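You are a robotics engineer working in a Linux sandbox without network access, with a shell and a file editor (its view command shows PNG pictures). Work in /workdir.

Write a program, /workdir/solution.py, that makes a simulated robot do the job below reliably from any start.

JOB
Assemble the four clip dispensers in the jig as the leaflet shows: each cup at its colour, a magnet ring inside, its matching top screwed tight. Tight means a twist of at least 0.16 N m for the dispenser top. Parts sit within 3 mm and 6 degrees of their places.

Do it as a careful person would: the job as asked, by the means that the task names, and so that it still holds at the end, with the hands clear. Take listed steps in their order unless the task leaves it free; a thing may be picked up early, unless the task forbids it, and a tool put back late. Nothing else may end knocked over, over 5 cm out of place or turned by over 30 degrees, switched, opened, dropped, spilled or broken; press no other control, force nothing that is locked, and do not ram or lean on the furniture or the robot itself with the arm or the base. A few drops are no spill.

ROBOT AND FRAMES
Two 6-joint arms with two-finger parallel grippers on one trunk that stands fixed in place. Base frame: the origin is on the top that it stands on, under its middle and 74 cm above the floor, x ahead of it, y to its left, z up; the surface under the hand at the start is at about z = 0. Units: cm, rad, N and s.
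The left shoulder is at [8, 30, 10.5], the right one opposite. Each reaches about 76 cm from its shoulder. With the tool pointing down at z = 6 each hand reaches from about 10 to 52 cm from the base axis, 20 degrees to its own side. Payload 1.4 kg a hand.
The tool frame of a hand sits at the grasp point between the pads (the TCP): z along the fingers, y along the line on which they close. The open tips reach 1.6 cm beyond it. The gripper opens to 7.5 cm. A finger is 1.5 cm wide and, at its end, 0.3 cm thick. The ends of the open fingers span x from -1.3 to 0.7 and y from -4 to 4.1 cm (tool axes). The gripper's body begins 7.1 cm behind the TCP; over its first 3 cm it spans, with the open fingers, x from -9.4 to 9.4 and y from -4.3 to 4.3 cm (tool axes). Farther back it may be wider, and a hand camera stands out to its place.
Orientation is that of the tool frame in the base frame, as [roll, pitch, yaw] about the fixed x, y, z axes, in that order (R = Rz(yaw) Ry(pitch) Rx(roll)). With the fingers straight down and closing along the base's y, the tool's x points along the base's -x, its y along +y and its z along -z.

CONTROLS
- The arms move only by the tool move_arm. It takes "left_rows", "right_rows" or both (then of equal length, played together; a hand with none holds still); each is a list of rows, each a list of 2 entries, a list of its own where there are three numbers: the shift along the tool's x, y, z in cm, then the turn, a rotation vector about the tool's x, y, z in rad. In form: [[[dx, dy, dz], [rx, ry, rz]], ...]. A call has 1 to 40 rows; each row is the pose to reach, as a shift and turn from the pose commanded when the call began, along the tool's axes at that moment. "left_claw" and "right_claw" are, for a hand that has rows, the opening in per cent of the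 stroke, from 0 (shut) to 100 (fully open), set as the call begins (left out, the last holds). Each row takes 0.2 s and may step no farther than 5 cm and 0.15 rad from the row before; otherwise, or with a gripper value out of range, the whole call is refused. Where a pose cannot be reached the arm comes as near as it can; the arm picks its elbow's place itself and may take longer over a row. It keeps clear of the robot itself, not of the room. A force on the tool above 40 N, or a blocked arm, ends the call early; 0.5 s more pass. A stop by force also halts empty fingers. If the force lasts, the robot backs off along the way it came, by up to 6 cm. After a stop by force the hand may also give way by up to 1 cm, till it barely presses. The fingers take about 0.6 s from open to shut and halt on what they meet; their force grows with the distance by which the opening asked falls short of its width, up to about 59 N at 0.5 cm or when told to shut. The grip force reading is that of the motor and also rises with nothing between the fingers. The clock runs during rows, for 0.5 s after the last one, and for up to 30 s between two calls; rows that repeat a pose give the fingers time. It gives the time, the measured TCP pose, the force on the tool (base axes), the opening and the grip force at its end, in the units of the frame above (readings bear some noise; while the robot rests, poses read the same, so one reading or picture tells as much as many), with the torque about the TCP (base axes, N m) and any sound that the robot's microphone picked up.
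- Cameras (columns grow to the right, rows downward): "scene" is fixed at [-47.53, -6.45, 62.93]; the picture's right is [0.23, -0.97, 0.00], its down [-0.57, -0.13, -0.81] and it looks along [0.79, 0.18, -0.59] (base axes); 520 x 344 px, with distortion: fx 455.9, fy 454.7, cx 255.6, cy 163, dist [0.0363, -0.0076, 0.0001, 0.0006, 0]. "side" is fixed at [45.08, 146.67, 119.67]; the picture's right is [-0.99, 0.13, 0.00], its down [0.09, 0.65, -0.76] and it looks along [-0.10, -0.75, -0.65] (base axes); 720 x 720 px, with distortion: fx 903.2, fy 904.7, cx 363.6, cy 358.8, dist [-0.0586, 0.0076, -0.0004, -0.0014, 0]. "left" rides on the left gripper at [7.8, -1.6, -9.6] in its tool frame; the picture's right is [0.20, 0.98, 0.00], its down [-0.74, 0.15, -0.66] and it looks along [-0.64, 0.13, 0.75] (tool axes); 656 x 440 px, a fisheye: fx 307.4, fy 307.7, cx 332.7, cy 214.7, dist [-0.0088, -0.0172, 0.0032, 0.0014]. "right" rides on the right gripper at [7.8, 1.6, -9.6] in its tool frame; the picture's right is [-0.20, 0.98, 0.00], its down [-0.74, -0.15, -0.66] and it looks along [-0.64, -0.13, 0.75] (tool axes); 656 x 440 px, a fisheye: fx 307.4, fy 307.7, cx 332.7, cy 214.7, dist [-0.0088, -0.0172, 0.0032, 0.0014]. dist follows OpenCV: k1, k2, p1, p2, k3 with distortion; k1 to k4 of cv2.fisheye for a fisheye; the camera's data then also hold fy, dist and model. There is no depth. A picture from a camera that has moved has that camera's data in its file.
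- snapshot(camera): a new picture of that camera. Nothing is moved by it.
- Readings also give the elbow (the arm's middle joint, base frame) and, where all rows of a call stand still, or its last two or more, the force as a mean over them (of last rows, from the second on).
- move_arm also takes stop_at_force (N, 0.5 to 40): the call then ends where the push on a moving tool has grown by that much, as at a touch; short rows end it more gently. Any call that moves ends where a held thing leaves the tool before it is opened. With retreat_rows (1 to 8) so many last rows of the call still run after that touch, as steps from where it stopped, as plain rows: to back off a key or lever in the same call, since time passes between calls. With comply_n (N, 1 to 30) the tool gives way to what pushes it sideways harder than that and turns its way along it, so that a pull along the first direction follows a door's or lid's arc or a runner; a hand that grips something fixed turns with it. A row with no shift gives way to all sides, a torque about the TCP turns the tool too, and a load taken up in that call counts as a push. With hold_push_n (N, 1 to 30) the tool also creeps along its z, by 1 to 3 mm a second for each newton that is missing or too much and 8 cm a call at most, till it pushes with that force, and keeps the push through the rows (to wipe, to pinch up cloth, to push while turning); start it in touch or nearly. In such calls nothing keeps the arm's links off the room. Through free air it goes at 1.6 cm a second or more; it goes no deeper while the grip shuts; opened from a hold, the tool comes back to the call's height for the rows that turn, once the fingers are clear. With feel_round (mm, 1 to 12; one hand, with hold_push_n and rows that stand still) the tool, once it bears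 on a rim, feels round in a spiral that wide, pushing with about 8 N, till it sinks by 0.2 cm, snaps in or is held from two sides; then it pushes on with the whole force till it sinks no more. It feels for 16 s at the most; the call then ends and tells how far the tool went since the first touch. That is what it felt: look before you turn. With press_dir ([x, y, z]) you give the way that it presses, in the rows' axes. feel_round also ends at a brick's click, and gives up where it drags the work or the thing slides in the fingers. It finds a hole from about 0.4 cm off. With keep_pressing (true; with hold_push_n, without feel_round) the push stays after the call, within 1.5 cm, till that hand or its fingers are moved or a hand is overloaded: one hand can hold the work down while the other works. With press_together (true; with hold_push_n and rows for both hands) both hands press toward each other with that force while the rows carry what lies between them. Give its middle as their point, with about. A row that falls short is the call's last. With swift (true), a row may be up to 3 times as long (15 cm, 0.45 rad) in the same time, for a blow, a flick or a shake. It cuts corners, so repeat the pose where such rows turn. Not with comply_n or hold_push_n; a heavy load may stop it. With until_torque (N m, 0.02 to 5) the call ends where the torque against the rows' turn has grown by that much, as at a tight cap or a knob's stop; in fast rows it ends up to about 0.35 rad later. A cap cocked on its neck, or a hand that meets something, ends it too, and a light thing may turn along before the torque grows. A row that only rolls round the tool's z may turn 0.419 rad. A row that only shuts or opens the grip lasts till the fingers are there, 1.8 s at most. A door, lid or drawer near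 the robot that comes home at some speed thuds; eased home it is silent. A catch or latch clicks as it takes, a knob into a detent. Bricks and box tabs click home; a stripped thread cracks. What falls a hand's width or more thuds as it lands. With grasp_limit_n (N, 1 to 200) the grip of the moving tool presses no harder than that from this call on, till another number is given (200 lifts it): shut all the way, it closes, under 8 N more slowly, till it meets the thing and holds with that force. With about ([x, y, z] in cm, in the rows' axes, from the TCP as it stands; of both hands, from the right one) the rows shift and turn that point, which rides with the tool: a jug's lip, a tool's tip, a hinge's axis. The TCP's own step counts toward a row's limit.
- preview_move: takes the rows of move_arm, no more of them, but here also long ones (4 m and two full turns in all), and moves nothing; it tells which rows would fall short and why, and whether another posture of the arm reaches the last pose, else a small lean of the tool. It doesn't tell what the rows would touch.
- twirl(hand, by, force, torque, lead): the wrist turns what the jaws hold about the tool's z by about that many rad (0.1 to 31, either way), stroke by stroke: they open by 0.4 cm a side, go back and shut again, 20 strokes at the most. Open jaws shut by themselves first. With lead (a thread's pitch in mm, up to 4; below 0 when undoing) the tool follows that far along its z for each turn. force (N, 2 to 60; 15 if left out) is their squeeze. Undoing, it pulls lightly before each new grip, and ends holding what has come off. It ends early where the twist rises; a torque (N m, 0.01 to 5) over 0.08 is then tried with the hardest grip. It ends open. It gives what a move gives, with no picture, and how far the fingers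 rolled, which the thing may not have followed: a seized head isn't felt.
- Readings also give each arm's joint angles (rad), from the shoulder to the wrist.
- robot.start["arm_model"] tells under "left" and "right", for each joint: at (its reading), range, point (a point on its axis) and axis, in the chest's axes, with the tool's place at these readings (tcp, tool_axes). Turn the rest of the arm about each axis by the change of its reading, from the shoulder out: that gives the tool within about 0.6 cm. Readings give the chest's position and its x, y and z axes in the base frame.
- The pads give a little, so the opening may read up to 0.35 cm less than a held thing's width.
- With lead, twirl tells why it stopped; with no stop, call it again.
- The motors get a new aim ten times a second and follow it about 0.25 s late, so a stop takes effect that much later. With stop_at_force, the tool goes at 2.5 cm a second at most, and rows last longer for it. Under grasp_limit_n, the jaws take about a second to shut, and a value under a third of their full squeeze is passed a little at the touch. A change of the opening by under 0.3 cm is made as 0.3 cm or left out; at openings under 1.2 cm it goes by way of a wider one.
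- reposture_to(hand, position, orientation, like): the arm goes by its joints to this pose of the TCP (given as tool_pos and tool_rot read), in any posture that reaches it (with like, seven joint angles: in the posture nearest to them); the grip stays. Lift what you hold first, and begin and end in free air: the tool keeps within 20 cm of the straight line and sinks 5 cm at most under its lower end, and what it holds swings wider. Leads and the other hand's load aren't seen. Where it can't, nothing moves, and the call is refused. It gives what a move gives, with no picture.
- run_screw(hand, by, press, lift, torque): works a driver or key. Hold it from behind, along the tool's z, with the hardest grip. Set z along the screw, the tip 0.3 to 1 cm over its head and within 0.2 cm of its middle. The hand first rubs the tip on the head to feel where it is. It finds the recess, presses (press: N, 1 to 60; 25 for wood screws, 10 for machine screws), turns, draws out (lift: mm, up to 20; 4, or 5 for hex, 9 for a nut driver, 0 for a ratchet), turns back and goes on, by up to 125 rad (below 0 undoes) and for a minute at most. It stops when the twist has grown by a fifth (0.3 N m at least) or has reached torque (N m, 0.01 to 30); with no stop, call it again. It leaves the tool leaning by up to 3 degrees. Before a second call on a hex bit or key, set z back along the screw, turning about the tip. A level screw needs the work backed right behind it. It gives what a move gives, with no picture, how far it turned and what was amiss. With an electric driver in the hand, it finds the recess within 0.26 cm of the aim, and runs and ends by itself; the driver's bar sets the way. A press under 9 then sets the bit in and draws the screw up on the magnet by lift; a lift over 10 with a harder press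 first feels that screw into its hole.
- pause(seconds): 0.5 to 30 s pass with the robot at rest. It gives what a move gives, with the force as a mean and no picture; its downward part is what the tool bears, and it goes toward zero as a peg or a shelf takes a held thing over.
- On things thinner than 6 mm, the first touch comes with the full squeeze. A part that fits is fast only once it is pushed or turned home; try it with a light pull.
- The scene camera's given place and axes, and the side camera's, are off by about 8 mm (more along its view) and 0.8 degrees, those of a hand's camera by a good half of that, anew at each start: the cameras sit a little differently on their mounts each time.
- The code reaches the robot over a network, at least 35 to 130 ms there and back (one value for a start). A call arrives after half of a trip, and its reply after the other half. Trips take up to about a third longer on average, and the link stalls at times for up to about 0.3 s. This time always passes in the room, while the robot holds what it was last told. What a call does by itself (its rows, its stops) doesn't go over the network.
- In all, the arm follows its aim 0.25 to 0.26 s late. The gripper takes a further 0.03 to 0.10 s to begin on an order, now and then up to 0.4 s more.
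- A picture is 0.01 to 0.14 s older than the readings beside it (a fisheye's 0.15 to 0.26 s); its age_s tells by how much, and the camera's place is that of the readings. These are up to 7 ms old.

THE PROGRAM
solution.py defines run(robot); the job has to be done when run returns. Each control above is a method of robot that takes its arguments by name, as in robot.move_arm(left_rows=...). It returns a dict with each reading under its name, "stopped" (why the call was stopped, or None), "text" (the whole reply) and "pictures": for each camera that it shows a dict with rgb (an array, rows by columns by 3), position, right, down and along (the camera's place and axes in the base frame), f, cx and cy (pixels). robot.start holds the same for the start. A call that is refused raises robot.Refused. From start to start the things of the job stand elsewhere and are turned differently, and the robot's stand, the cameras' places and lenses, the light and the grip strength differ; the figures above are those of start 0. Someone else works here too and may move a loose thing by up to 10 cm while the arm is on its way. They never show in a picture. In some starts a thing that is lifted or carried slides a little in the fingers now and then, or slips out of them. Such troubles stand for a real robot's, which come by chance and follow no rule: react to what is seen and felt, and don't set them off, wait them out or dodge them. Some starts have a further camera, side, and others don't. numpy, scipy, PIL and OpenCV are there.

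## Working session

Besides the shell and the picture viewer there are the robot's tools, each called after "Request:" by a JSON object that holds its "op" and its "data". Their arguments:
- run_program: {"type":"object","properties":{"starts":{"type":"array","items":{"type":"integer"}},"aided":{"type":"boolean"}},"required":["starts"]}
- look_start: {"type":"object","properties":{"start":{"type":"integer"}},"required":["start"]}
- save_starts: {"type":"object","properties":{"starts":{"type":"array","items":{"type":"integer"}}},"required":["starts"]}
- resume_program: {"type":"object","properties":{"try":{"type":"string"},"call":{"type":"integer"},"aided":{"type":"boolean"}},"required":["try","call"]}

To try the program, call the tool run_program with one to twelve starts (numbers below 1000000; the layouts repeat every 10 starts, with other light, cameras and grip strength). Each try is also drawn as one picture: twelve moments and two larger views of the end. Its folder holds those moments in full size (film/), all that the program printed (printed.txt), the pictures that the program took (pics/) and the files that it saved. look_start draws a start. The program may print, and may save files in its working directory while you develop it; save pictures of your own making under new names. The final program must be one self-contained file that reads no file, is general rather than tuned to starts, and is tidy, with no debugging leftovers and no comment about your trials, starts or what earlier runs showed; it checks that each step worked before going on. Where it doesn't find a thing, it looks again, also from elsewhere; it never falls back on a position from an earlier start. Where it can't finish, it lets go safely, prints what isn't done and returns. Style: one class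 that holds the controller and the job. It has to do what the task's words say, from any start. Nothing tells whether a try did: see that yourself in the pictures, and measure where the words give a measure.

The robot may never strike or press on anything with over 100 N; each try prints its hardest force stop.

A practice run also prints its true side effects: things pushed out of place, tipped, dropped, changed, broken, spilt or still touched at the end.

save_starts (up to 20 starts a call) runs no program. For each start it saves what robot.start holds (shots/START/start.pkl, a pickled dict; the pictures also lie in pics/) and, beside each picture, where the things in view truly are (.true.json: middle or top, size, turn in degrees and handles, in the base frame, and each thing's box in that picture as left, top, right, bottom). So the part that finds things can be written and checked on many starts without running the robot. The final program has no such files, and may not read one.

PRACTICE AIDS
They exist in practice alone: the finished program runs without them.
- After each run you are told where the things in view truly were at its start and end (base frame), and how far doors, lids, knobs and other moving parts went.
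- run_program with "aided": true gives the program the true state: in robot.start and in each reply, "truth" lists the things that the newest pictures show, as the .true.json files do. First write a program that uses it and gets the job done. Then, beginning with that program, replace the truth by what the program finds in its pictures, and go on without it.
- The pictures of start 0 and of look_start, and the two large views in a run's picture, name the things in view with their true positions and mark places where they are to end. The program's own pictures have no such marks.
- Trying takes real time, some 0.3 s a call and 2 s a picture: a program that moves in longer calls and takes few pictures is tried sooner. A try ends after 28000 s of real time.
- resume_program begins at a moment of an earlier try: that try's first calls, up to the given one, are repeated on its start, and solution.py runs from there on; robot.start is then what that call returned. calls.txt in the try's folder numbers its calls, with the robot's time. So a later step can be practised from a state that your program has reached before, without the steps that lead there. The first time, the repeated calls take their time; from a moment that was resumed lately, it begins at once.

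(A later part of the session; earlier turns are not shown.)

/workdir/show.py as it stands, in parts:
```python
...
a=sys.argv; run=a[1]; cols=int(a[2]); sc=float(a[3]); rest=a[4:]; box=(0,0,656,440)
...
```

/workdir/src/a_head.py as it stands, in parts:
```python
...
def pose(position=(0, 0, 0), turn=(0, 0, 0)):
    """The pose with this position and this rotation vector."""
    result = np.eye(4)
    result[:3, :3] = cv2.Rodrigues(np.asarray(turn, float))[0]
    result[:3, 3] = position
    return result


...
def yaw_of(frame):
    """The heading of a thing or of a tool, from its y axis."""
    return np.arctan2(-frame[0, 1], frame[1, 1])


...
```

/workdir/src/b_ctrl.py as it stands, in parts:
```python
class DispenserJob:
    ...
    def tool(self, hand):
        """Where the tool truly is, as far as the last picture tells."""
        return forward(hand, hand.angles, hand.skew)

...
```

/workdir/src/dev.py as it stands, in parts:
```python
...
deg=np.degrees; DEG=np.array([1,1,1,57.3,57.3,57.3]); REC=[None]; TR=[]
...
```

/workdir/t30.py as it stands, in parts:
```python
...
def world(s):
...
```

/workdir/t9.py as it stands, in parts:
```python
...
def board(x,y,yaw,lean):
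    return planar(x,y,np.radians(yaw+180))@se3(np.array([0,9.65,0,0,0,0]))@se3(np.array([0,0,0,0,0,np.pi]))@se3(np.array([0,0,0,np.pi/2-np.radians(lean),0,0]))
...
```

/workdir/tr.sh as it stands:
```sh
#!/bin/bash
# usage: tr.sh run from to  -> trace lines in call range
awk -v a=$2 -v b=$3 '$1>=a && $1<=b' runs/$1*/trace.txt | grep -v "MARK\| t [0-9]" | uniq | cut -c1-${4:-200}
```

```bash
cd /workdir && cat src/c_job.py
```

```text
    # ------------------------------------------------------------------------ fine motion

    def correction(self, hand, goal, joints, twist):
        """Turns of these joints alone that best take the tool to the goal, and the error left."""
        tool, jacobian = jacobian_of(hand, hand.angles, hand.skew)
        error, steps = difference(goal, tool), np.zeros(6)
        weights = np.array([1, 1, 1, 1, 1, twist])
        steps[joints] = np.linalg.lstsq(jacobian[:, joints] * weights[:, None], error * weights, rcond=None)[0]
        return steps, error - jacobian @ steps

    def hover(self, hand, goal, gap):
        """The pose from which the shoulder alone lowers the tool by gap into the goal."""
        angles = self.posture(hand, goal, hand.angles)
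        if angles is None:
            raise Trouble(f"the {hand.name} arm does not reach")
        angles[SHOULDER] += gap / jacobian_of(hand, angles, hand.skew)[1][2, SHOULDER]
        return forward(hand, angles, hand.skew)

    def line_up(self, hand, sight, gap, tolerance):
        """Come to hover gap over the pose that sight() measures, and trim with the wrist."""
        goal = sight()
        for attempt in range(10):
            steps, rest = self.correction(hand, goal, [SHOULDER] + WRIST, 3)
            miss = self.correction(hand, goal, [SHOULDER], 0)[1]
            height = self.tool(hand)[2, 3] - goal[2, 3]
            trace(' line_up', attempt, 'miss', miss * DEG, 'h', height, 'rest tilt', deg(norm(rest[3:5])), deg(steps))  #D
            if norm(rest[3:5]) > 0.035 or norm(miss[:2]) > 0.9 or not 0.3 * gap < height < gap + 0.5:
                self.move(hand, self.hover(hand, goal, gap), 1.0)
            elif norm(miss[:2]) > tolerance * (1 + attempt / 8) or abs(miss[5]) > 0.02:
                steps[SHOULDER] = 0
                self.trim(hand, np.where(abs(steps) > 0.0015, steps, 0))
            else:
                return goal
            goal = sight()
        raise Trouble(f"the {hand.name} hand does not line up")

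    def sink(self, hand, height, relax=True):
        """Lower the tool to this height by the shoulder alone."""
        tool, jacobian = jacobian_of(hand, hand.angles, hand.skew)
        step = np.eye(6)[SHOULDER] * (height - tool[2, 3]) / jacobian[2, SHOULDER]
        self.follow(hand, [hand.angles + share * step for share in eased(abs(height - tool[2, 3]), 0.4)], relax)

    # ------------------------------------------------------------------------ picking

    def grasp_pose(self, part, yaw, tilt):
        """The tool's pose for taking a part, at the yaw nearest to this one that its shape allows."""
        if part.kind == "cup":
            yaw += wrapped(yaw_of(part.pose) - yaw, np.pi / 2)
        x, z = PAD_POINT[part.kind]
        return tool_pose(carried(part.pose, GRIP_HEIGHT[part.kind] * UP), yaw, tilt) @ pose((-x, 0, -z))

    def room_at(self, hand, tool, width, ignore):
        """The clearance at a pose and on the way down to it; -inf where the arm does not reach."""
        room, angles = np.inf, None
        for distance in (0, 2, 5):
            angles = (self.leaning if distance > 2 else self.posture)(hand, backed(tool, distance), angles)
            if angles is None:
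                return -np.inf
            room = min(room, self.clearance(hand, angles, width, ignore))
        return room

    def best_grasp(self, hand, part, tilts):
        """The grasp that has the most room for the least tilt and twist, or None."""
        bearing = self.bearing(hand, part.pose)
        twists = np.radians(np.arange(-105, 106, 15))
        if part.kind == "cup":
            twists = wrapped(yaw_of(part.pose) - bearing, np.pi / 2) + np.radians([-90, 0, 90])
        best = None
        for cost, twist, tilt in sorted((3 * abs(tilt - WORK_TILT) + 0.5 * abs(twist), twist, tilt)
                                        for twist in twists for tilt in tilts):
            if best and best.cost <= cost:
                break
            room = self.room_at(hand, self.grasp_pose(part, bearing + twist, tilt), open_for(part), part.pose)
            cost += 4 * max(1.2 - room, 0)
            if room > 0.3 and not (best and best.cost <= cost):
                best = Record(hand=hand, part=part, yaw=bearing + twist, tilt=tilt, cost=cost, room=room)
        return best

    def plan_pick(self, parts):
        """The best grasp among these parts: one that suits the jig if possible, else one for a relay."""
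        for hand, tilts, least_room in ((self.left, [WORK_TILT], 0.6), (self.left, RELAY_TILTS, 0.6),
                                        (self.right, RELAY_TILTS, 0.6), (self.left, RELAY_TILTS, 0.3)):
            grasps = [self.best_grasp(hand, part, tilts) for part in parts]
            grasps = [grasp for grasp in grasps if grasp and grasp.room > least_room]
            if grasps:
                return min(grasps, key=lambda grasp: grasp.cost)
        raise Trouble(f"no {parts[0].kind} can be reached")

    def close_on(self, hand, part, yaw, tilt):
        """With the open fingers around a part: line them up, lower them and shut them."""
        def sight():
            self.look(hand)
            if not part.seen:
                raise Trouble(f"the {part.kind} is not between the fingers")
            return self.grasp_pose(part, yaw, tilt)

        goal = self.line_up(hand, sight, 0.8, 0.3 if part.kind == "cup" else 0.17)
        for _ in range(3):
            self.sink(hand, goal[2, 3])
            goal = sight()
            trace(' at grasp', difference(goal, self.tool(hand)) * DEG)  #D
            if abs(self.tool(hand)[2, 3] - goal[2, 3]) < (0.4 if part.kind == "cup" else 0.2):
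                break
        self.shut(hand, part)

    def shut(self, hand, part):
        """Grip the part; returns its pose in the tool's frame."""
        self.grip(hand, 0, grasp_limit_n=GRIP_FORCE[part.kind])
        trace(' closed', hand.width, self.reply[hand.name + '_gripper_force'])  #D
        if not self.spans(hand, part):
            raise Trouble(f"the fingers missed the {part.kind}")

    def spans(self, hand, part):
        return abs(hand.width - 2 * RADIUS[part.kind] + 0.1) < 0.45

    def seat_in_hand(self, hand, part):
        """The pose in the tool's frame of a part that the fingers have just centred."""
        tool = self.tool(hand)
        seat = inv(tool) @ upright(*part.pose[:3, 3], yaw_of(tool))
        seat[1, 3] = 0
        return seat

    def take_up(self, hand, part):
        """Lift the gripped part a little and see how it sits."""
        self.forget(part)
        hand.held = new_part(part.kind, part.tint, self.seat_in_hand(hand, part))
        self.move(hand, raised(self.tool(hand), 1.5))
        self.look(hand)

    def pick(self, grasp):
        """Take a part from the table."""
        hand, part, yaw, tilt = grasp.hand, grasp.part, grasp.yaw, grasp.tilt
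        trace('PICK', hand.name, part.kind, part.tint, part.pose[:2, 3], 'yaw', deg(grasp.yaw), 'tilt', deg(grasp.tilt), 'room', grasp.room)  #D
        self.missed_at = part.pose
        self.travel(hand, backed(self.grasp_pose(part, yaw, tilt), 5), open_for(part))
        self.scan(self.look(hand))
        found = [other for other in self.lying(part.kind, part.tint) if other.seen and apart(other.pose, part.pose) < 2]
        if not found:
            self.forget(part)
            raise Trouble(f"the {part.kind} is no longer where it was")
        part = found[0]
        goal = self.grasp_pose(part, yaw, tilt)
        if self.room_at(hand, goal, open_for(part), part.pose) < min(grasp.room, 0.8) - 0.3:
            raise Trouble(f"something is in the way of the {part.kind}")
        self.move(hand, self.hover(hand, goal, 0.8))
        self.close_on(hand, part, yaw, tilt)
        self.take_up(hand, part)

    def let_go(self, hand):
        """Open the fingers a little and draw them back; returns the part, at its pose."""
        part, tool = hand.held, self.tool(hand)
        self.grip(hand, open_for(part))
        part.pose, hand.held = tool @ part.pose, None
        self.move(hand, backed(self.tool(hand), 4.5))
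        return part

    # ------------------------------------------------------------------------ setting down

    def free_spot(self, hand):
        """The nearest place on the table where the held part can be left for the working grasp."""
        part, here = hand.held, self.tool(hand) @ hand.held.pose
        twist = yaw_of(here) - self.bearing(hand, here)
        places = carried(self.jig.pose, [(x, y, 0) for x in range(-32, 31, 2) for y in range(-8, 23, 2)])
        room = np.min([part_distance(other, places) for other in self.parts()]
                      + [jig_distance(self.jig.pose, places), board_distance(self.board, places),
                         trunk_distance(places)], axis=0)
        order = np.argsort(norm(places - here[:3, 3], axis=1) + 6 * np.maximum(6.5 - room, 0))
        bare = altered(self.left, held=None)
        for place in places[order[room[order] > 4]]:
            spot = upright(*place, self.bearing(hand, pose(place)) + twist)
            if self.room_at(hand, raised(spot, 0.5) @ inv(part.pose), open_for(part), None) > 1.0:
                grasp = self.best_grasp(bare, altered(part, pose=spot), [WORK_TILT])
                if grasp and grasp.cost < 0.8 and self.posture(bare, raised(self.grasp_pose(grasp.part, grasp.yaw, 0), 2)) is not None:
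                    return spot
        raise Trouble(f"there is no free place for the {part.kind}")

    def set_down(self, hand):
        """Stand the held part on the table, where the left hand can take it as it should."""
        spot = self.free_spot(hand)
        trace('SET DOWN', spot[:2, 3])  #D
        self.travel(hand, raised(spot, 1.5) @ inv(hand.held.pose))
        self.look(hand)
        self.move(hand, raised(spot, -0.25) @ inv(hand.held.pose), 0.5)
        trace(' down', difference(self.tool(hand) @ hand.held.pose, spot) * DEG)  #D
        part = self.let_go(hand)
        part.pose = upright(*part.pose[:2, 3], 0, yaw_of(part.pose))
        self.loose.append(part)
        self.look(hand)
        if hand is self.right:
            self.travel(hand, tool_pose(*RIGHT_REST))

    def suits_jig(self, hand):
        """Whether the held part sits in the fingers as its assembly needs."""
        part = hand.held
        due = inv(self.grasp_pose(altered(part, pose=np.eye(4)), 0, WORK_TILT))
        middle = GRIP_HEIGHT[part.kind] * UP
        across, _, depth = carried(part.pose, middle) - carried(due, middle)
        tilt = np.arccos(np.clip(part.pose[:3, 2] @ due[:3, 2], -1, 1))
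        trace(' suits', across, depth, deg(tilt))  #D
        return hand is self.left and tilt < 0.1 and abs(across) < 0.8 and abs(depth) < DEPTH_PLAY[part.kind]

    # ------------------------------------------------------------------------ assembling

    def pocket(self, slot):
        return self.jig.pose @ upright(POCKETS[slot], 0, POCKET_FLOOR, -np.pi / 2)

    def over_cup(self, slot, height, yaw):
        return upright(*self.placed["cup", slot].pose[:2, 3], POCKET_FLOOR + height, yaw)

    def bring_over(self, hand, seat, height, twists):
        """Carry the held part over its seat, at the first twist that leaves the arm room; returns its yaw."""
        def cost(index):
            angles = self.posture(hand, seat @ upright(0, 0, height, twists[index]) @ inv(hand.held.pose))
            return np.inf if angles is None else index + 4 * max(1.5 - self.clearance(hand, angles, hand.width), 0)

        twist = twists[min(range(len(twists)), key=cost)]
        trace('OVER', hand.held.kind, hand.held.tint, deg(twist))  #D
        self.travel(hand, seat @ upright(0, 0, height, twist) @ inv(hand.held.pose))
        return yaw_of(seat) + twist

    def lower_into(self, hand, entry, depth, tolerance, relax=True):
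        """Line the held part up with the pose that entry() gives, and lower it by depth."""
        def sight():
            self.look(hand)
            return raised(entry(), -0.1) @ inv(hand.held.pose)

        goal = self.line_up(hand, sight, 0.65, tolerance)
        self.sink(hand, goal[2, 3] - depth, relax)

    def load_height(self, hand):
        """How high above the pockets' floors the held part's underside is seen."""
        self.look(hand)
        trace(' load at', (self.tool(hand) @ hand.held.pose)[:3, 3], deg(lean_of(self.tool(hand) @ hand.held.pose)), self.reply[hand.name + '_wrist_force'])  #D
        return (self.tool(hand) @ hand.held.pose)[2, 3] - POCKET_FLOOR

    def insert_cup(self, hand):
        slot, depth = self.order.index(hand.held.tint), POCKET_RIM - POCKET_FLOOR
        yaw = self.bring_over(hand, self.pocket(slot), depth + 2, np.radians([0, 90, -90]))
        seat = upright(*self.pocket(slot)[:3, 3], yaw)
        self.lower_into(hand, lambda: raised(seat, depth), depth + 0.1, 0.08)
        hand.held.outline = neck_outline(hand.held.tint)
        if self.load_height(hand) > 0.55:
            raise Trouble("the cup rests on the pocket's rim")
        cup = self.placed["cup", slot] = altered(self.let_go(hand), pose=seat, doubt=IN_POCKET)
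        self.look(hand)
        trace(' placed', cup.seen, cup.stat, difference(cup.pose, seat) * DEG)  #D
        if not cup.seen or apart(cup.pose, seat) > 0.3:
            del self.placed["cup", slot]
            raise Trouble("the cup does not stand in its pocket")
        self.done.add(("cup", slot))

    def insert_ring(self, hand, slot):
        mouth = self.over_cup(slot, MOUTH, yaw_of(self.pocket(slot)))
        yaw = self.bring_over(hand, mouth, 2.2, np.radians([0, -25, 25, -50, 50]))
        self.lower_into(hand, lambda: self.over_cup(slot, MOUTH, yaw), MOUTH - RING_SEAT + 0.15, 0.07)
        if self.load_height(hand) > MOUTH - 0.05:
            raise Trouble("the ring rests on the cup's rim")
        self.let_go(hand)
        self.placed["ring", slot] = altered(new_part("ring", "black", self.over_cup(slot, RING_SEAT, 0)),
                                            outline=eye_outline(30), doubt=ON_CUP)
        self.check_ring(hand, slot)

    def check_ring(self, hand, slot):
        """See that the ring lies level in the cup's mouth."""
        cup, ring = self.placed["cup", slot], self.placed["ring", slot]
        cup.outline = band_outline(cup.tint)
        view = self.look(hand)
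        trial = altered(ring, pose=self.over_cup(slot, RING_SEAT, 0), doubt=ON_CUP + (0, 0, 0, 0.2, 0.2, 0))
        fit_outlines(view, [trial], FIXED, (8, 5, 3, 2.5))
        trace(' ring', trial.hits, trial.match, difference(trial.pose, self.over_cup(slot, RING_SEAT, 0)) * DEG)  #D
        if trial.match < 0.5:
            del self.placed["ring", slot]
            cup.outline = neck_outline(cup.tint)
            raise Trouble("the ring is not in the cup")
        if lean_of(trial.pose) > 0.05:
            ring.pose = upright(*trial.pose[:2, 3], POCKET_FLOOR + MOUTH - 0.25)
            raise Trouble("the ring lies askew")
        self.done.add(("ring", slot))

    def reach_for(self, hand, part, yaw):
        """Bring the open fingers around a part that lies on a cup, and shut them."""
        self.travel(hand, backed(self.grasp_pose(part, yaw, WORK_TILT), 4), open_for(part))
        self.look(hand)
        self.move(hand, self.hover(hand, self.grasp_pose(part, yaw, WORK_TILT), 0.8))
        self.close_on(hand, part, yaw, WORK_TILT)

    def lift_ring(self, hand, slot):
        """Take a ring that lies askew from its cup again."""
        cup = self.placed["cup", slot]
        self.reach_for(hand, self.placed["ring", slot], yaw_of(self.pocket(slot)))
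        cup.outline = neck_outline(cup.tint)
        self.take_up(hand, self.placed.pop(("ring", slot)))

    # ------------------------------------------------------------------------ screwing

    def seat_top(self, hand):
        slot = self.order.index(hand.held.tint)
        mouth = self.over_cup(slot, MOUTH, yaw_of(self.pocket(slot)))
        yaw = self.bring_over(hand, mouth, 2.6, np.radians([35, 15, -5, -25, -45]))
        self.lower_into(hand, lambda: self.over_cup(slot, MOUTH + 0.3, yaw), 1.5, 0.07, relax=False)
        if self.load_height(hand) > TOP_LOOSE + 0.3:
            raise Trouble("the top rests on the cup's rim")
        seat, hand.held = hand.held.pose, None
        self.placed["top", slot] = altered(new_part("top", self.order[slot], self.over_cup(slot, TOP_LOOSE, yaw)),
                                           doubt=ON_CUP, turned=0.0)
        self.screw(hand, slot, seat)

    def orbit(self, hand, start, centre, way, brisk=np.inf):
        """Postures that turn the tool from start about the vertical through centre, and their whole turn.

        They go as far as there is room, and slowly beyond the turn brisk.
        """
        def posture(turn, seed):
            return self.leaning(hand, pose(centre[:3, 3], turn * UP) @ pose(-centre[:3, 3]) @ start, seed)

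        angles, span = hand.angles, 0.0
        while span < 4:
            angles = posture(way * (span + 0.06), angles)
            if angles is None or way * angles[5] > ROLL_RANGE or self.clearance(hand, angles, hand.width, centre) < 1:
                break
            span += 0.06
        path, brisk = [hand.angles], np.clip(brisk, 0, span)
        for turn in np.r_[brisk * eased(brisk, 0.11), np.arange(brisk, span, 0.035)]:
            path.append(posture(way * turn, path[-1]))
        return path[1:], span

    def stroke(self, hand, slot, seat):
        """Turn the gripped top on as far as the wrist goes; True if it has met resistance."""
        top, yaw = self.placed["top", slot], yaw_of(self.tool(hand))
        pressed = self.over_cup(slot, top.pose[2, 3] - POCKET_FLOOR - PRESS, yaw_of(self.tool(hand) @ seat))
        path, span = self.orbit(hand, pressed @ inv(seat), pressed, -1, BRISK_TURN - top.turned)
        free = self.follow(hand, path, False, until_torque=SEAT_TORQUE)
        top.turned += (yaw - yaw_of(self.tool(hand)) + 1) % (2 * np.pi) - 1
        top.pose[2, 3] = POCKET_FLOOR + max(TOP_LOOSE - 0.064 * top.turned, TOP_TIGHT)
        trace(' stroke', deg(span), 'turned', deg(top.turned), free, 'T', self.reply['left_ft_torque'], self.reply['left_wrist_force'], hand.width, vs_truth(self, top.pose, 'top'))  #D
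        return not free

    def tighten(self, hand, slot, seat):
        """Wind the command on beyond the seated top; True once the twist is well above what is asked."""
        here = self.tool(hand) @ seat
        for turn in np.arange(0.07, 0.25, 0.02):
            goal = self.over_cup(slot, here[2, 3] - POCKET_FLOOR - PRESS / 2, yaw_of(here) - turn)
            angles = self.leaning(hand, goal @ inv(seat), hand.angles)
            if angles is None:
                break
            self.play(hand, [(hand.aim + angles) / 2, angles, angles])
            trace(' tighten', deg(turn), deg(wrapped(yaw_of(here) - yaw_of(self.tool(hand) @ seat))), self.reply['left_ft_torque'], self.reply.get('sound'))  #D
            if self.reply[hand.name + "_ft_torque"][2] > TIGHT_TORQUE:
                return True
        return False

    def regrip(self, hand, slot):
        """Turn the open fingers back around the top and grip it anew; returns its pose in the tool's frame."""
        top = self.placed["top", slot]
        top.pose = self.over_cup(slot, top.pose[2, 3] - POCKET_FLOOR, 0)
        start = self.grasp_pose(top, yaw_of(self.tool(hand)), WORK_TILT)
        path, span = self.orbit(hand, start, top.pose, 1)
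        self.follow(hand, path)
        yaw = yaw_of(start) + span
        for attempt in range(4):
            self.look(hand)
            if not top.seen:
                raise Trouble("the top is not between the fingers")
            goal = self.grasp_pose(top, yaw, WORK_TILT)
            error = difference(goal, self.tool(hand))
            trace(' regrip', top.stat, top.pose[:3, 3] - self.over_cup(slot, 0, 0)[:3, 3], error * DEG, vs_truth(self, top.pose, 'top'))  #D
            if abs(error[2]) > 0.35 or norm(error[3:5]) > 0.05:
                self.move(hand, goal, 1.0)
            elif norm(error[:2]) > 0.25:
                self.trim(hand, self.correction(hand, goal, WRIST, 3)[0])
            else:
                break
        self.shut(hand, top)
        return self.seat_in_hand(hand, top)

    def screw(self, hand, slot, seat):
        """Screw the gripped top down stroke by stroke, tighten it and leave it."""
        top, tight = self.placed["top", slot], False
        for _ in range(8):
            tight = self.stroke(hand, slot, seat) and self.tighten(hand, slot, seat)
            self.play(hand, [hand.angles] * 2)
            self.grip(hand, open_for(top))
            if tight or top.turned > MOST_TURN:
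                break
            seat = self.regrip(hand, slot)
        self.move(hand, backed(self.tool(hand), 4))
        self.look(hand)
        trace(' top', tight, deg(top.turned), top.seen, top.stat, top.pose[:3, 3] - self.over_cup(slot, 0, 0)[:3, 3], vs_truth(self, top.pose, 'top'))  #D
        if not tight or top.turned < LEAST_TURN:
            raise Trouble("the top does not screw down")
        self.done.add(("top", slot))

    def resume_top(self, hand, slot):
        """Grip a top that is on its cup but not yet tight, and go on screwing."""
        top = self.placed["top", slot]
        self.reach_for(hand, top, yaw_of(self.pocket(slot)) + 0.5)
        self.screw(hand, slot, self.seat_in_hand(hand, top))

    # ------------------------------------------------------------------------ the job

    def open_steps(self):
        """What is left to do as (kind, slot), in the leaflet's order."""
        return [step for step in product(("cup", "ring", "top"), range(4)) if step not in self.done]

    def advance(self):
        """Take the one next action that the state of the work calls for."""
        hand, kind = self.left, self.open_steps()[0][0]
        slots = [slot for other, slot in self.open_steps() if other == kind]
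        begun = [slot for slot in slots if (kind, slot) in self.placed]
        tints = ["black"] + [self.order[slot] for slot in slots]
        parts = [part for part in self.loose if part.kind == kind and part.tint in tints]
        if self.right.held:
            self.set_down(self.right)
        elif hand.held and not (hand.held.kind == kind and self.suits_jig(hand)):
            self.set_down(hand)
        elif hand.held and kind == "cup":
            self.insert_cup(hand)
        elif hand.held and kind == "ring":
            self.insert_ring(hand, slots[0])
        elif hand.held:
            self.seat_top(hand)
        elif begun:
            (self.lift_ring if kind == "ring" else self.resume_top)(hand, begun[0])
        elif not parts:
            self.search(kind, tints)
        else:
            grasp = self.plan_pick(parts)
            if not grasp.hand.ready:
                return self.enlist_right()
            if grasp.hand is self.right:
                self.travel(hand, tool_pose(*LOOKOUTS[5]))
            self.pick(grasp)

    def recover(self, hand):
        """After a trouble, find out whether the load is still there and draw back from the work."""
        self.anchor(hand)
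        if hand.held and not self.spans(hand, hand.held):
            self.missed_at, hand.held = self.tool(hand), None
        if hand.held:
            hand.held.outline = part_outline(hand.held.kind, hand.held.tint)
            self.move(hand, raised(self.tool(hand), 2))
        else:
            self.grip(hand, max(hand.width, 6.4))
            self.move(hand, backed(self.tool(hand), 4))
        self.scan(self.look(hand))

    def work(self):
        troubled = False
        for _ in range(STEP_BUDGET):
            if not self.open_steps():
                return
            mark(self)  #D
            try:
                if troubled:
                    troubled = False
                    for hand in (self.right, self.left):
                        if hand.ready:
                            self.recover(hand)
                self.advance()
            except (Trouble, self.robot.Refused) as trouble:
                print(f"Trying again: {trouble}")
                trace('TROUBLE', trouble)  #D
                troubled = True

    def run(self):
        self.survey()
        self.work()
        self.travel(self.left, tool_pose(*LOOKOUTS[0]), STROKE)
        self.look(self.left)
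        trace('END', self.open_steps())  #D
        print("left to do:", self.open_steps())
```

```bash
cd /workdir && cat src/dev.py src/full.py src/quick.py off.py show.py t30.py t31.py
```

```text
import pickle, time, traceback
np.set_printoptions(suppress=True, linewidth=250, precision=2)
deg=np.degrees; DEG=np.array([1,1,1,57.3,57.3,57.3]); REC=[None]; TR=[]
def trace(*a):
    r=REC[0]; line=' '.join([str(r.n if r else '')]+[f'{x:.2f}' if isinstance(x,(float,np.floating)) else str(x) for x in a])
    TR.append(line)
    if r is None: print(line)
class Recorder:
    def __init__(s, robot):
        s._r=robot; s.start=robot.start; s.Refused=robot.Refused; s.log=[('start',{},dict(robot.start))]; s.n=0; s.truth=robot.start.get('truth'); REC[0]=s; s.states={}; TR.clear()
    def __getattr__(s, name):
        def call(**kw):
            t0=time.time(); r=getattr(s._r,name)(**kw); s.n+=1; d=dict(r); d['real']=time.time()-t0
            if d.get('pictures'): d['pictures']={k:{**p,'rgb':cv2.imencode('.jpg',p['rgb'],[cv2.IMWRITE_JPEG_QUALITY,95,cv2.IMWRITE_JPEG_SAMPLING_FACTOR,cv2.IMWRITE_JPEG_SAMPLING_FACTOR_444])[1]} for k,p in d['pictures'].items()}
            s.log.append((name,kw,d))
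            if name=='snapshot': s.truth=r.get('truth')
            return r
        return call
    def mark(s,job):
        s.states[s.n]=pickle.dumps({k:v for k,v in vars(job).items() if k!='robot'}); trace('MARK')
    def save(s):
        pickle.dump(s.log,open('log.pkl','wb')); pickle.dump(s.states,open('states.pkl','wb')); open('trace.txt','w').write('\n'.join(TR)+'\n')
def restored(rec,run,n):
    j=DispenserJob.__new__(DispenserJob); vars(j).update(pickle.loads(pickle.load(open(f'/workdir/runs/{run}/states.pkl','rb'))[n])); j.robot=rec; rec.n=n
    rec.log[0]=('start',{'n0':n},pickle.load(open(f'/workdir/runs/{run}/log.pkl','rb'))[0][2]); rec.start=rec.log[0][2]
    return fresh(j)
def fresh(j):
    return j
def fresh_old(j):
    j.jig.outline=jig_outline(j.order)
    for p in j.loose+[h.held for h in (j.left,j.right) if h.held]: p.outline=part_outline(p.kind,p.tint)
    for (k,_),p in j.placed.items(): p.outline=neck_outline(p.tint) if k=='cup' else part_outline(p.kind,p.tint)
    return j
def tr(rec,*names):
    if rec.truth: trace('   TRUTH',[(t['name'].split()[-1],t['centre'],t.get('yaw'),t.get('tilt')) for t in rec.truth if 'centre' in t and any(n in t['name'] for n in names) and t['centre'][2]>3.2])
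def vs_truth(j,frame,kind):
    r=REC[0]
    if r is None or not r.truth: return ''
    T=upright(36.77,9.89,0,np.radians(45))@inv(j.jig.pose); c=carried(T@frame,(0,0,{'cup':2.9,'ring':.5,'top':1.0}[kind]))
    t=min((t for t in r.truth if kind in t['name']),key=lambda t:norm(c-t['centre']),default=None)
    return '' if t is None else f"true-est {np.array(t['centre'])-c} tilt {t['tilt']}"
def mark(j):
    r=REC[0]
    if r is not None and hasattr(r,'mark'):
        r.mark(j); trace('t',j.reply['t'])
        if r.truth: trace('   TRUTH',' '.join(f"{t['name'].split()[-1][0]}{t['centre']}/{t.get('tilt')}".replace(' ','') for t in r.truth if 'centre' in t and any(n in t['name'] for n in ('dispenser cup','magnet ring','dispenser top')) and (t['centre'][2]>3.2 or t.get('tilt',0)>3)))
def run(robot):
    rec=Recorder(robot); t0=time.time(); j=DispenserJob(rec)
    try:
        j.run()
    except Exception:
        trace(traceback.format_exc()[-700:]); print(traceback.format_exc()[-300:])
    finally:
        trace('real',time.time()-t0,'cpu',time.process_time(),'sim',j.reply['t']); rec.save()
class Quick(DispenserJob):
    def open_steps(self):
        cups=[s for k,s in self.done if k=='cup']
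        return [st for st in super().open_steps() if not cups or st[1] in cups]
def run(robot):
    rec=Recorder(robot); t0=time.time(); j=Quick(rec)
    try:
        j.run()
    except Exception:
        trace(traceback.format_exc()[-700:]); print(traceback.format_exc()[-300:])
    finally:
        trace('real',time.time()-t0,'cpu',time.process_time(),'sim',j.reply['t']); rec.save()
import pickle, sys, time, glob, numpy as np, cv2
exec(''.join(open('/workdir/src/'+f).read() for f in ('a_head.py','b_ctrl.py','c_job.py','dev.py')))
from geo import save
class Fake:
    def __init__(s,start): s.start=start
def rgb_of(p): return p['rgb'] if p['rgb'].ndim==3 else cv2.imdecode(p['rgb'],1)
def views_of(log,name,n0=0):
    V=[]; last=log[0][2]
    for i,(n,kw,r) in enumerate(log):
        if n=='snapshot':
            if kw['camera']==name: V.append(Record(picture={**r['pictures'][name],'rgb':rgb_of(r['pictures'][name])},angles=np.array(last[name+'_joint angles'])[JOINTS],width=last[name+'_gripper_width'],n=i+n0,truth=r.get('truth')))
        elif 't' in r and name+'_joint angles' in r: last=r
    return V
def folder(run): return sorted(glob.glob(f'/workdir/runs/{run}*'))[0]
def load(run): return pickle.load(open(folder(run)+'/log.pkl','rb'))
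def state(run,n):
    j=DispenserJob.__new__(DispenserJob); vars(j).update(pickle.loads(pickle.load(open(folder(run)+'/states.pkl','rb'))[n])); return j
TRUEJIG=upright(36.77,9.89,0,np.radians(45))
def draw_fit(v,camera,body,box,sc=5,gam=0.7):
    x0,y0,x1,y1=box; im=v.picture['rgb'][y0:y1,x0:x1].astype(float); im=np.clip((im/255.)**gam*255,0,255)
    im[v.hidden[y0:y1,x0:x1]>0]*=0.7; im=cv2.resize(im.astype(np.uint8),None,fx=sc,fy=sc,interpolation=cv2.INTER_CUBIC)
    o=body.outline; toward=(inv(body.pose)@camera)[:3,3]-o.points; sil=((toward*o.normals).sum(1)>0)!=(toward[:,2]*o.face>0)
    e=find_edges(v,camera,body.pose,o,2.5)
    for a in project(v.picture,camera,carried(body.pose,o.points[sil])): cv2.circle(im,tuple(((a-(x0,y0)+.5)*sc).astype(int)),2,(0,255,255),-1)
    for b in e.pixels: cv2.circle(im,tuple(((b-(x0,y0)+.5)*sc).astype(int)),2,(255,0,255),-1)
    return im
class Replay:
    def __init__(s,run,n):
        s.log=load(run); s.n0=s.log[0][1].get('n0',0); s.n=n; s.start=s.log[0][2]; s.truth=None; REC[0]=s; TR.clear(); s.Refused=ValueError
    def __getattr__(s,name):
        def call(**kw):
            s.n+=1
            if s.n-s.n0>=len(s.log): raise EOFError('end')
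            nm,_,r=s.log[s.n-s.n0]
            if nm!=name: raise EOFError(f'diverged at {s.n}: {name} vs {nm}')
            if nm=='snapshot': r={**r,'pictures':{k:{**p,'rgb':rgb_of(p)} for k,p in r['pictures'].items()}}; s.truth=r.get('truth')
            return r
        return call
def replay(run,n):
    j=fresh(state(run,n)); j.robot=Replay(run,n); return j
# usage: show.py run out cols scale n1 n2 ... [crop x0 y0 x1 y1]
from off import *
a=sys.argv; run=a[1]; cols=int(a[2]); sc=float(a[3]); rest=a[4:]; box=(0,0,656,440)
if 'crop' in rest: k=rest.index('crop'); box=tuple(map(int,rest[k+1:])); rest=rest[:k]
log=load(run); n0=0
if 'n0' in log[0][1]: n0=log[0][1]['n0']
ims=[]
for n in map(int,rest):
    p=list(log[n-n0][2]['pictures'].values())[0]; im=rgb_of(p)[box[1]:box[3],box[0]:box[2]]
    im=cv2.resize(im,None,fx=sc,fy=sc,interpolation=cv2.INTER_CUBIC if sc>1 else cv2.INTER_AREA); cv2.putText(im,str(n),(4,16),0,0.55,(255,255,255),1); ims.append(im)
while len(ims)%cols: ims.append(ims[0]*0)
save('v/a.png',np.vstack([np.hstack(ims[i:i+cols]) for i in range(0,len(ims),cols)]))
from off import *
import json
def world(s):
    st=pickle.load(open(f'shots/{s}/start.pkl','rb')); j=DispenserJob(Fake(st)); j.jig=Record(pose=TRUEJIG)
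    T={}
    for f in glob.glob(f'shots/{s}/pics/*.true.json'):
        for t in json.load(open(f))['things']: T[(t['name'],tuple(t['centre']))]=t
    for t in T.values():
        k={'dispenser cup':'cup','magnet ring':'ring','dispenser top':'top'}.get(t['name'])
        if k: j.loose.append(new_part(k,'red',upright(*t['centre'][:2],0,np.radians(t['yaw']))))
        if t['name']=='leaflet' and t['centre'][1]<20: j.board=upright(*t['centre'][:2],0,np.radians(t['yaw']))@pose((0,-9.65,0))
    return j
if __name__=='__main__':
  for s in range(10):
    j=world(s); r0=j.tool(j.right)[:3,3]; c0=j.clearance(j.right,j.right.angles,7.5)
    j.right.angles=j.leaning(j.right,tool_pose((18,-40,16),-0.6)); j.loose=[]
    for n in range(4): j.placed['cup',n]=new_part('cup','red',j.pocket(n))
    out=[]
    for tilt in (0,0.12):
      for n in range(4):
        top=new_part('top','red',raised(j.pocket(n),5.3)); b=j.bearing(j.left,top.pose); ex=[];cl=[]
        for tw in np.radians(np.arange(-108,109,12)):
            g=j.grasp_pose(top,b+tw,tilt); a,e=j.solve(j.left,g,None); ex.append(deg(e))
            a=j.leaning(j.left,g); cl.append(j.clearance(j.left,a,6.4,j.placed['cup',n]) if a is not None else -9)
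        out.append(f'{max(ex):.0f}/{min(cl):.1f}@{-108+12*int(np.argmin(cl))}')
    print(s,out,'right',r0,round(c0,1))
from t30 import *
def plan(self,parts,direct):
    for hands, tilts in [([self.left], [t]) for t in direct]+[([self.left], np.radians(np.arange(-15, 66, 7.5))),([self.right], np.radians(np.arange(-15, 66, 7.5)))]:
        grasps = [self.best_grasp(hand, part, tilts) for hand in hands for part in parts]
        grasps = [grasp for grasp in grasps if grasp and (grasp.room > 0.6 or len(tilts) > 1)]
        if grasps: return min(grasps, key=lambda grasp: grasp.cost)
    raise Trouble('x')
for s in range(10):
    j=world(s); j.right.angles=j.leaning(j.right,tool_pose((18,-40,16),-0.6))
    out=[]; t0=time.time()
    for kind in ('cup','ring','top'):
        n=0
        while [p for p in j.loose if p.kind==kind]:
            try: g=plan(j,[p for p in j.loose if p.kind==kind],[0.12,0])
            except Trouble as e: out.append('FAIL'+str([p.pose[:2,3] for p in j.loose if p.kind==kind])); j.loose=[p for p in j.loose if p.kind!=kind]; break
            out.append(f'{kind[0]}{g.hand.name[0]} t{deg(g.tilt):.0f} w{deg(g.yaw-j.bearing(g.hand,g.part.pose)):.0f} r{g.room:.1f}'+(f' {g.part.pose[:2,3].round()}' if kind=='top' and g.tilt!=0.12 else '')+'|'); j.forget(g.part)
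            if kind=='cup': j.placed['cup',n]=new_part('cup','red',j.pocket(n)); n+=1
    print(s,''.join(out),round(time.time()-t0,1))
```

View /workdir/start0/pics/000_side.png

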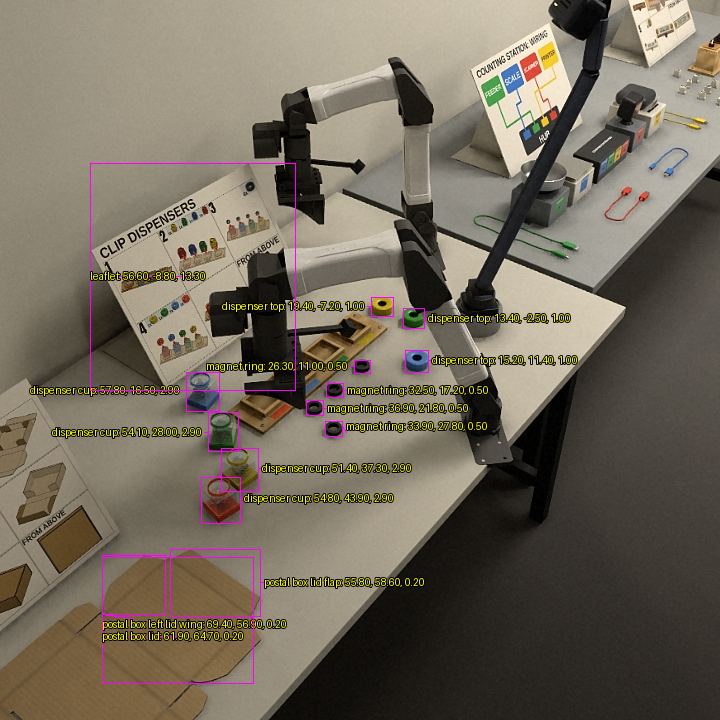

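```bash
cd /workdir && cp -r src src_ctx4 && python3 - <<'E'
from t30 import *
for s in range(10):
    j=world(s)
    print(s,'R',j.tool(j.right)[:2,3].round(),'L',j.tool(j.left)[:2,3].round(),'board',j.board[:2,3].round(1),deg(yaw_of(j.board)).round())
    for k in ('cup','ring','top'):
        print('   ',k,' '.join(f"({p.pose[0,3]:.0f},{p.pose[1,3]:.0f}{','+str(round(deg(yaw_of(p.pose)))) if k=='cup' else ''})" for p in j.loose if p.kind==k))
E
ls runs | tail -20; nproc
```

```text
0 R [ 31. -29.] L [40. 29.] board [49.9 -1.9] -136.0
    cup (55,44,-146) (58,16,-124) (54,28,-101) (51,37,-143)
    ring (34,28) (37,22) (32,17) (26,11)
    top (9,-18) (15,11) (13,-2) (19,-7)
1 R [ 30. -29.] L [40. 29.] board [51.7  3.1] -139.0
    cup (45,40,-113) (55,16,-147) (64,37,-154) (52,28,-124)
    ring (26,30) (32,21) (28,16) (19,3)
    top (25,-17) (12,0) (19,-6) (8,-10)
2 R [ 31. -29.] L [40. 29.] board [45.1  5.7] -128.0
    cup (54,44,-119) (54,28,-153) (64,27,-149) (34,33,-138)
    ring (42,29) (34,20) (26,16) (19,7)
    top (25,-22) (10,9) (18,-14) (15,-3)
3 R [ 39. -22.] L [40. 29.] board [49.5  5.8] -154.0
    cup (57,44,-147) (55,30,-155) (71,23,-121) (38,40,-98)
    ring (23,24) (32,20) (36,24) (18,2)
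    top (26,-19) (7,9) (17,-12) (10,-17)
4 R [ 39. -22.] L [40. 29.] board [57.2  8.7] -137.0
    cup (46,44,-113) (59,20,-152) (54,28,-130) (49,34,-117)
    ring (42,30) (36,26) (30,18) (24,10)
    top (17,-21) (10,2) (33,-11) (17,-2)
5 R [ 31. -29.] L [40. 29.] board [45.8  2.9] -131.0
    cup (56,42,-175) (62,25,-133) (53,27,-155) (49,33,-133)
    ring (43,30) (29,20) (35,24) (26,11)
    top (28,-18) (12,8) (22,-8) (10,-6)
6 R [ 39. -22.] L [40. 29.] board [55.9 10.5] -149.0
    cup (58,40,-176) (55,28,-170) (65,32,-132) (39,35,-117)
    ring (38,25) (31,17) (29,23) (20,8)
    top (20,-26) (16,2) (29,-9) (6,10)
7 R [ 31. -29.] L [40. 29.] board [49.7  1.7] -140.0
    cup (41,41,179) (54,27,-164) (65,34,-99) (46,33,-166)
    ring (34,26) (35,20) (27,15) (18,19)
    top (16,-18) (13,3) (30,-9) (9,-10)
8 R [ 31. -29.] L [40. 29.] board [47.9  1.5] -122.0
    cup (48,47,-141) (57,27,-166) (65,37,-159) (41,35,-106)
    ring (44,28) (31,16) (26,13) (18,14)
    top (10,-18) (8,10) (17,1) (8,-7)
9 R [ 31. -29.] L [40. 29.] board [46.   6.4] -136.0
    cup (43,41,178) (56,24,-120) (63,36,-150) (49,32,-144)
    ring (41,24) (24,22) (24,14) (19,7)
    top (18,-22) (14,16) (22,-8) (11,-6)
013_start1
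014_start1
015_start1
016_start1
017_start1
017_start2
018_start0
018_start2
018_start4
018_start6
019_start0
019_start1
019_start2
019_start3
019_start4
019_start5
019_start6
019_start7
019_start8
019_start9
2
```

```bash
cd /workdir && for s in 0 2 3 6; do echo == $s; grep -n "PICK left cup\|TROUBLE" runs/019_start$s/trace.txt | cut -c1-130 | uniq -f1 | head -14; done
```

```text
== 0
21:9 PICK left cup green [54.26 28.31] yaw -9.87 tilt 6.88 room 2.62
61:31 PICK left cup yellow [51.45 37.58] yaw 37.96 tilt 6.88 room 2.64
103:55 PICK left cup red [54.77 44.18] yaw 37.20 tilt 15.00 room 2.95
128:71 PICK left cup red [49.4  39.81] yaw 30.66 tilt 6.88 room 3.05
166:92 PICK left cup blue [58.04 16.87] yaw 54.98 tilt 37.50 room 2.87
169:94 TROUBLE something is in the way of the cup
174:98 PICK left cup blue [58.05 16.7 ] yaw 56.21 tilt 45.00 room 2.46
182:106 TROUBLE the cup is not between the fingers
187:110 PICK left cup blue [58.01 16.68] yaw 56.66 tilt 52.50 room 1.02
191:114 TROUBLE the cup is not between the fingers
196:118 PICK left cup blue [57.78 16.57] yaw 55.52 tilt 45.00 room 2.57
200:122 TROUBLE the cup is not between the fingers
205:126 PICK left cup blue [57.86 16.71] yaw 55.83 tilt 45.00 room 2.56
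211:132 TROUBLE the cup is not between the fingers
== 2
19:9 PICK left cup yellow [34.4  32.94] yaw 41.09 tilt 6.88 room 3.06
59:31 PICK left cup blue [54.19 27.91] yaw 27.12 tilt 7.50 room 3.05
101:56 PICK left cup red [54.58 43.4 ] yaw 59.23 tilt 15.00 room 2.94
126:72 PICK left cup red [49.71 39.1 ] yaw -32.94 tilt 6.88 room 3.05
164:92 PICK left cup green [64.32 26.97] yaw -59.60 tilt 52.50 room 0.57
168:96 TROUBLE the cup is not between the fingers
173:100 PICK left cup green [64.67 26.86] yaw -58.71 tilt 52.50 room 0.57
177:104 TROUBLE the cup is not between the fingers
182:108 PICK left cup green [64.93 26.77] yaw -57.92 tilt 52.50 room 0.57
188:114 TROUBLE the cup is not between the fingers
193:118 PICK left cup green [65.61 26.4 ] yaw -57.49 tilt 52.50 room 0.57
197:122 TROUBLE the cup is not between the fingers
202:126 PICK left cup green [65.9  26.27] yaw -55.20 tilt 52.50 room 0.57
205:128 TROUBLE the cup is no longer where it was
== 3
18:9 PICK left cup yellow [38.03 40.44] yaw -6.78 tilt 6.88 room 3.06
56:30 PICK left cup blue [55.41 30.11] yaw 25.53 tilt 15.00 room 2.96
82:46 PICK left cup blue [48.34 35.85] yaw 33.06 tilt 6.88 room 3.05
116:65 PICK left cup red [57.28 44.35] yaw 32.26 tilt 22.50 room 2.90
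141:81 PICK left cup red [48.35 41.45] yaw 32.46 tilt 6.88 room 3.05
179:101 PICK left cup green [70.75 23.44] yaw -30.59 tilt 52.50 room 1.24
185:108 TROUBLE the cup is not between the fingers
190:112 PICK left cup green [71.19 23.26] yaw -30.36 tilt 52.50 room 1.24
193:114 TROUBLE the cup is no longer where it was
199:118 PICK left cup green [71.17 23.25] yaw -30.07 tilt 52.50 room 1.23
210:129 TROUBLE the cup is not seen in the fingers
218:132 TROUBLE there is no free place for the cup
223:135 TROUBLE the cup is not seen in the fingers
271:162 TROUBLE there is no free place for the cup
== 6
20:9 PICK left cup yellow [39.58 35.35] yaw -25.88 tilt 6.88 room 3.06
58:29 PICK left cup blue [55.21 28.58] yaw 9.79 tilt 15.00 room 2.96
83:45 PICK left cup blue [48.45 35.91] yaw 19.45 tilt 6.88 room 3.05
117:64 PICK left cup red [58.13 40.59] yaw 1.62 tilt 22.50 room 2.90
142:80 PICK left cup red [48.59 38.71] yaw 4.43 tilt 6.88 room 3.05
180:100 PICK left cup green [65.63 32.63] yaw -42.30 tilt 45.00 room 2.54
184:104 TROUBLE the cup is not between the fingers
189:108 PICK left cup green [65.45 32.82] yaw -42.00 tilt 45.00 room 2.54
193:112 TROUBLE the cup is not between the fingers
198:116 PICK left cup green [65.33 32.95] yaw -41.45 tilt 45.00 room 2.54
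201:118 TROUBLE something is in the way of the cup
206:122 PICK left cup green [65.41 33.15] yaw -40.96 tilt 45.00 room 2.55
210:126 TROUBLE the cup is not between the fingers
215:130 PICK left cup green [65.23 33.11] yaw -41.01 tilt 45.00 room 2.55
```

```bash
cd /workdir && python3 show.py 019_start0 2 1.0 94 106 && cp v/a.png v/b1.png && python3 show.py 019_start2 2 1.0 94 96 && cp v/a.png v/b2.png && python3 show.py 019_start6 2 1.0 102 104 && cp v/a.png v/b3.png && python3 -c "
import cv2,numpy as np
cv2.imwrite('v/a.png',np.vstack([cv2.imread(f'v/b{i}.png') for i in (1,2,3)]))"; ./tr.sh 019_start0 92 106 170
```

```text
92   look 133 cb61/0.95 cg42/0.76 cr47/0.78 [-0.02 -0.25  0.01  0.27  0.2  -0.34]
92  placed True 47/0.78 [-0.03  0.03  0.    0.   -0.   -0.  ]
92    TRUTH c[46.3,19.5,3.8]/0 c[33.6,6.8,3.8]/0 c[27.2,0.4,3.8]/0
92 PICK left cup blue [58.04 16.87] yaw 54.98 tilt 37.50 room 2.87
92 travel left [56.16 14.18  7.46] 37 short -0.20 zmax 10.25
94   look 29 cb71/0.93 cr36/0.60 [ 0.1   0.1  -0.46  0.51  0.11  0.08]
94 TROUBLE something is in the way of the cup
94    TRUTH c[46.3,19.5,3.8]/0 c[33.6,6.8,3.8]/0 c[27.2,0.4,3.8]/0
98   look 34 rb25/0.58 cb69/0.91 cr40/0.67 [ 0.09  0.24 -0.08  0.17  0.16  0.29]
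98 PICK left cup blue [58.05 16.7 ] yaw 56.21 tilt 45.00 room 2.46
98 travel left [55.97 13.58  7.03] 9 short -0.20 zmax 9.22
100   look 31 cb62/0.82 cr43/0.72 [-0.25 -0.15 -0.06 -0.11 -0.22 -0.42]
102   look 22 cb44/0.58 [ 0.11 -0.06  0.13  0.17 -0.15  0.2 ]
102  line_up 0 miss [-0.31  0.25  0.04  0.02  0.58  0.54] h 1.29 rest tilt 0.54 [0.   1.44 0.   1.1  0.42 0.67]
104   look 19 cb43/0.57 [ 0.03 -0.05  0.05 -0.07 -0.08 -0.02]
104  line_up 1 miss [ 0.06  0.06 -0.   -0.4  -0.15  0.1 ] h 1.24 rest tilt 0.64 [ 0.    1.46  0.   -0.08  0.31  0.1 ]
106   look 15  [-0.02  0.07 -0.02 -0.04 -0.02  0.09]
106 TROUBLE the cup is not between the fingers
106    TRUTH c[46.3,19.5,3.8]/0 c[33.6,6.8,3.8]/0 c[27.2,0.4,3.8]/0
```

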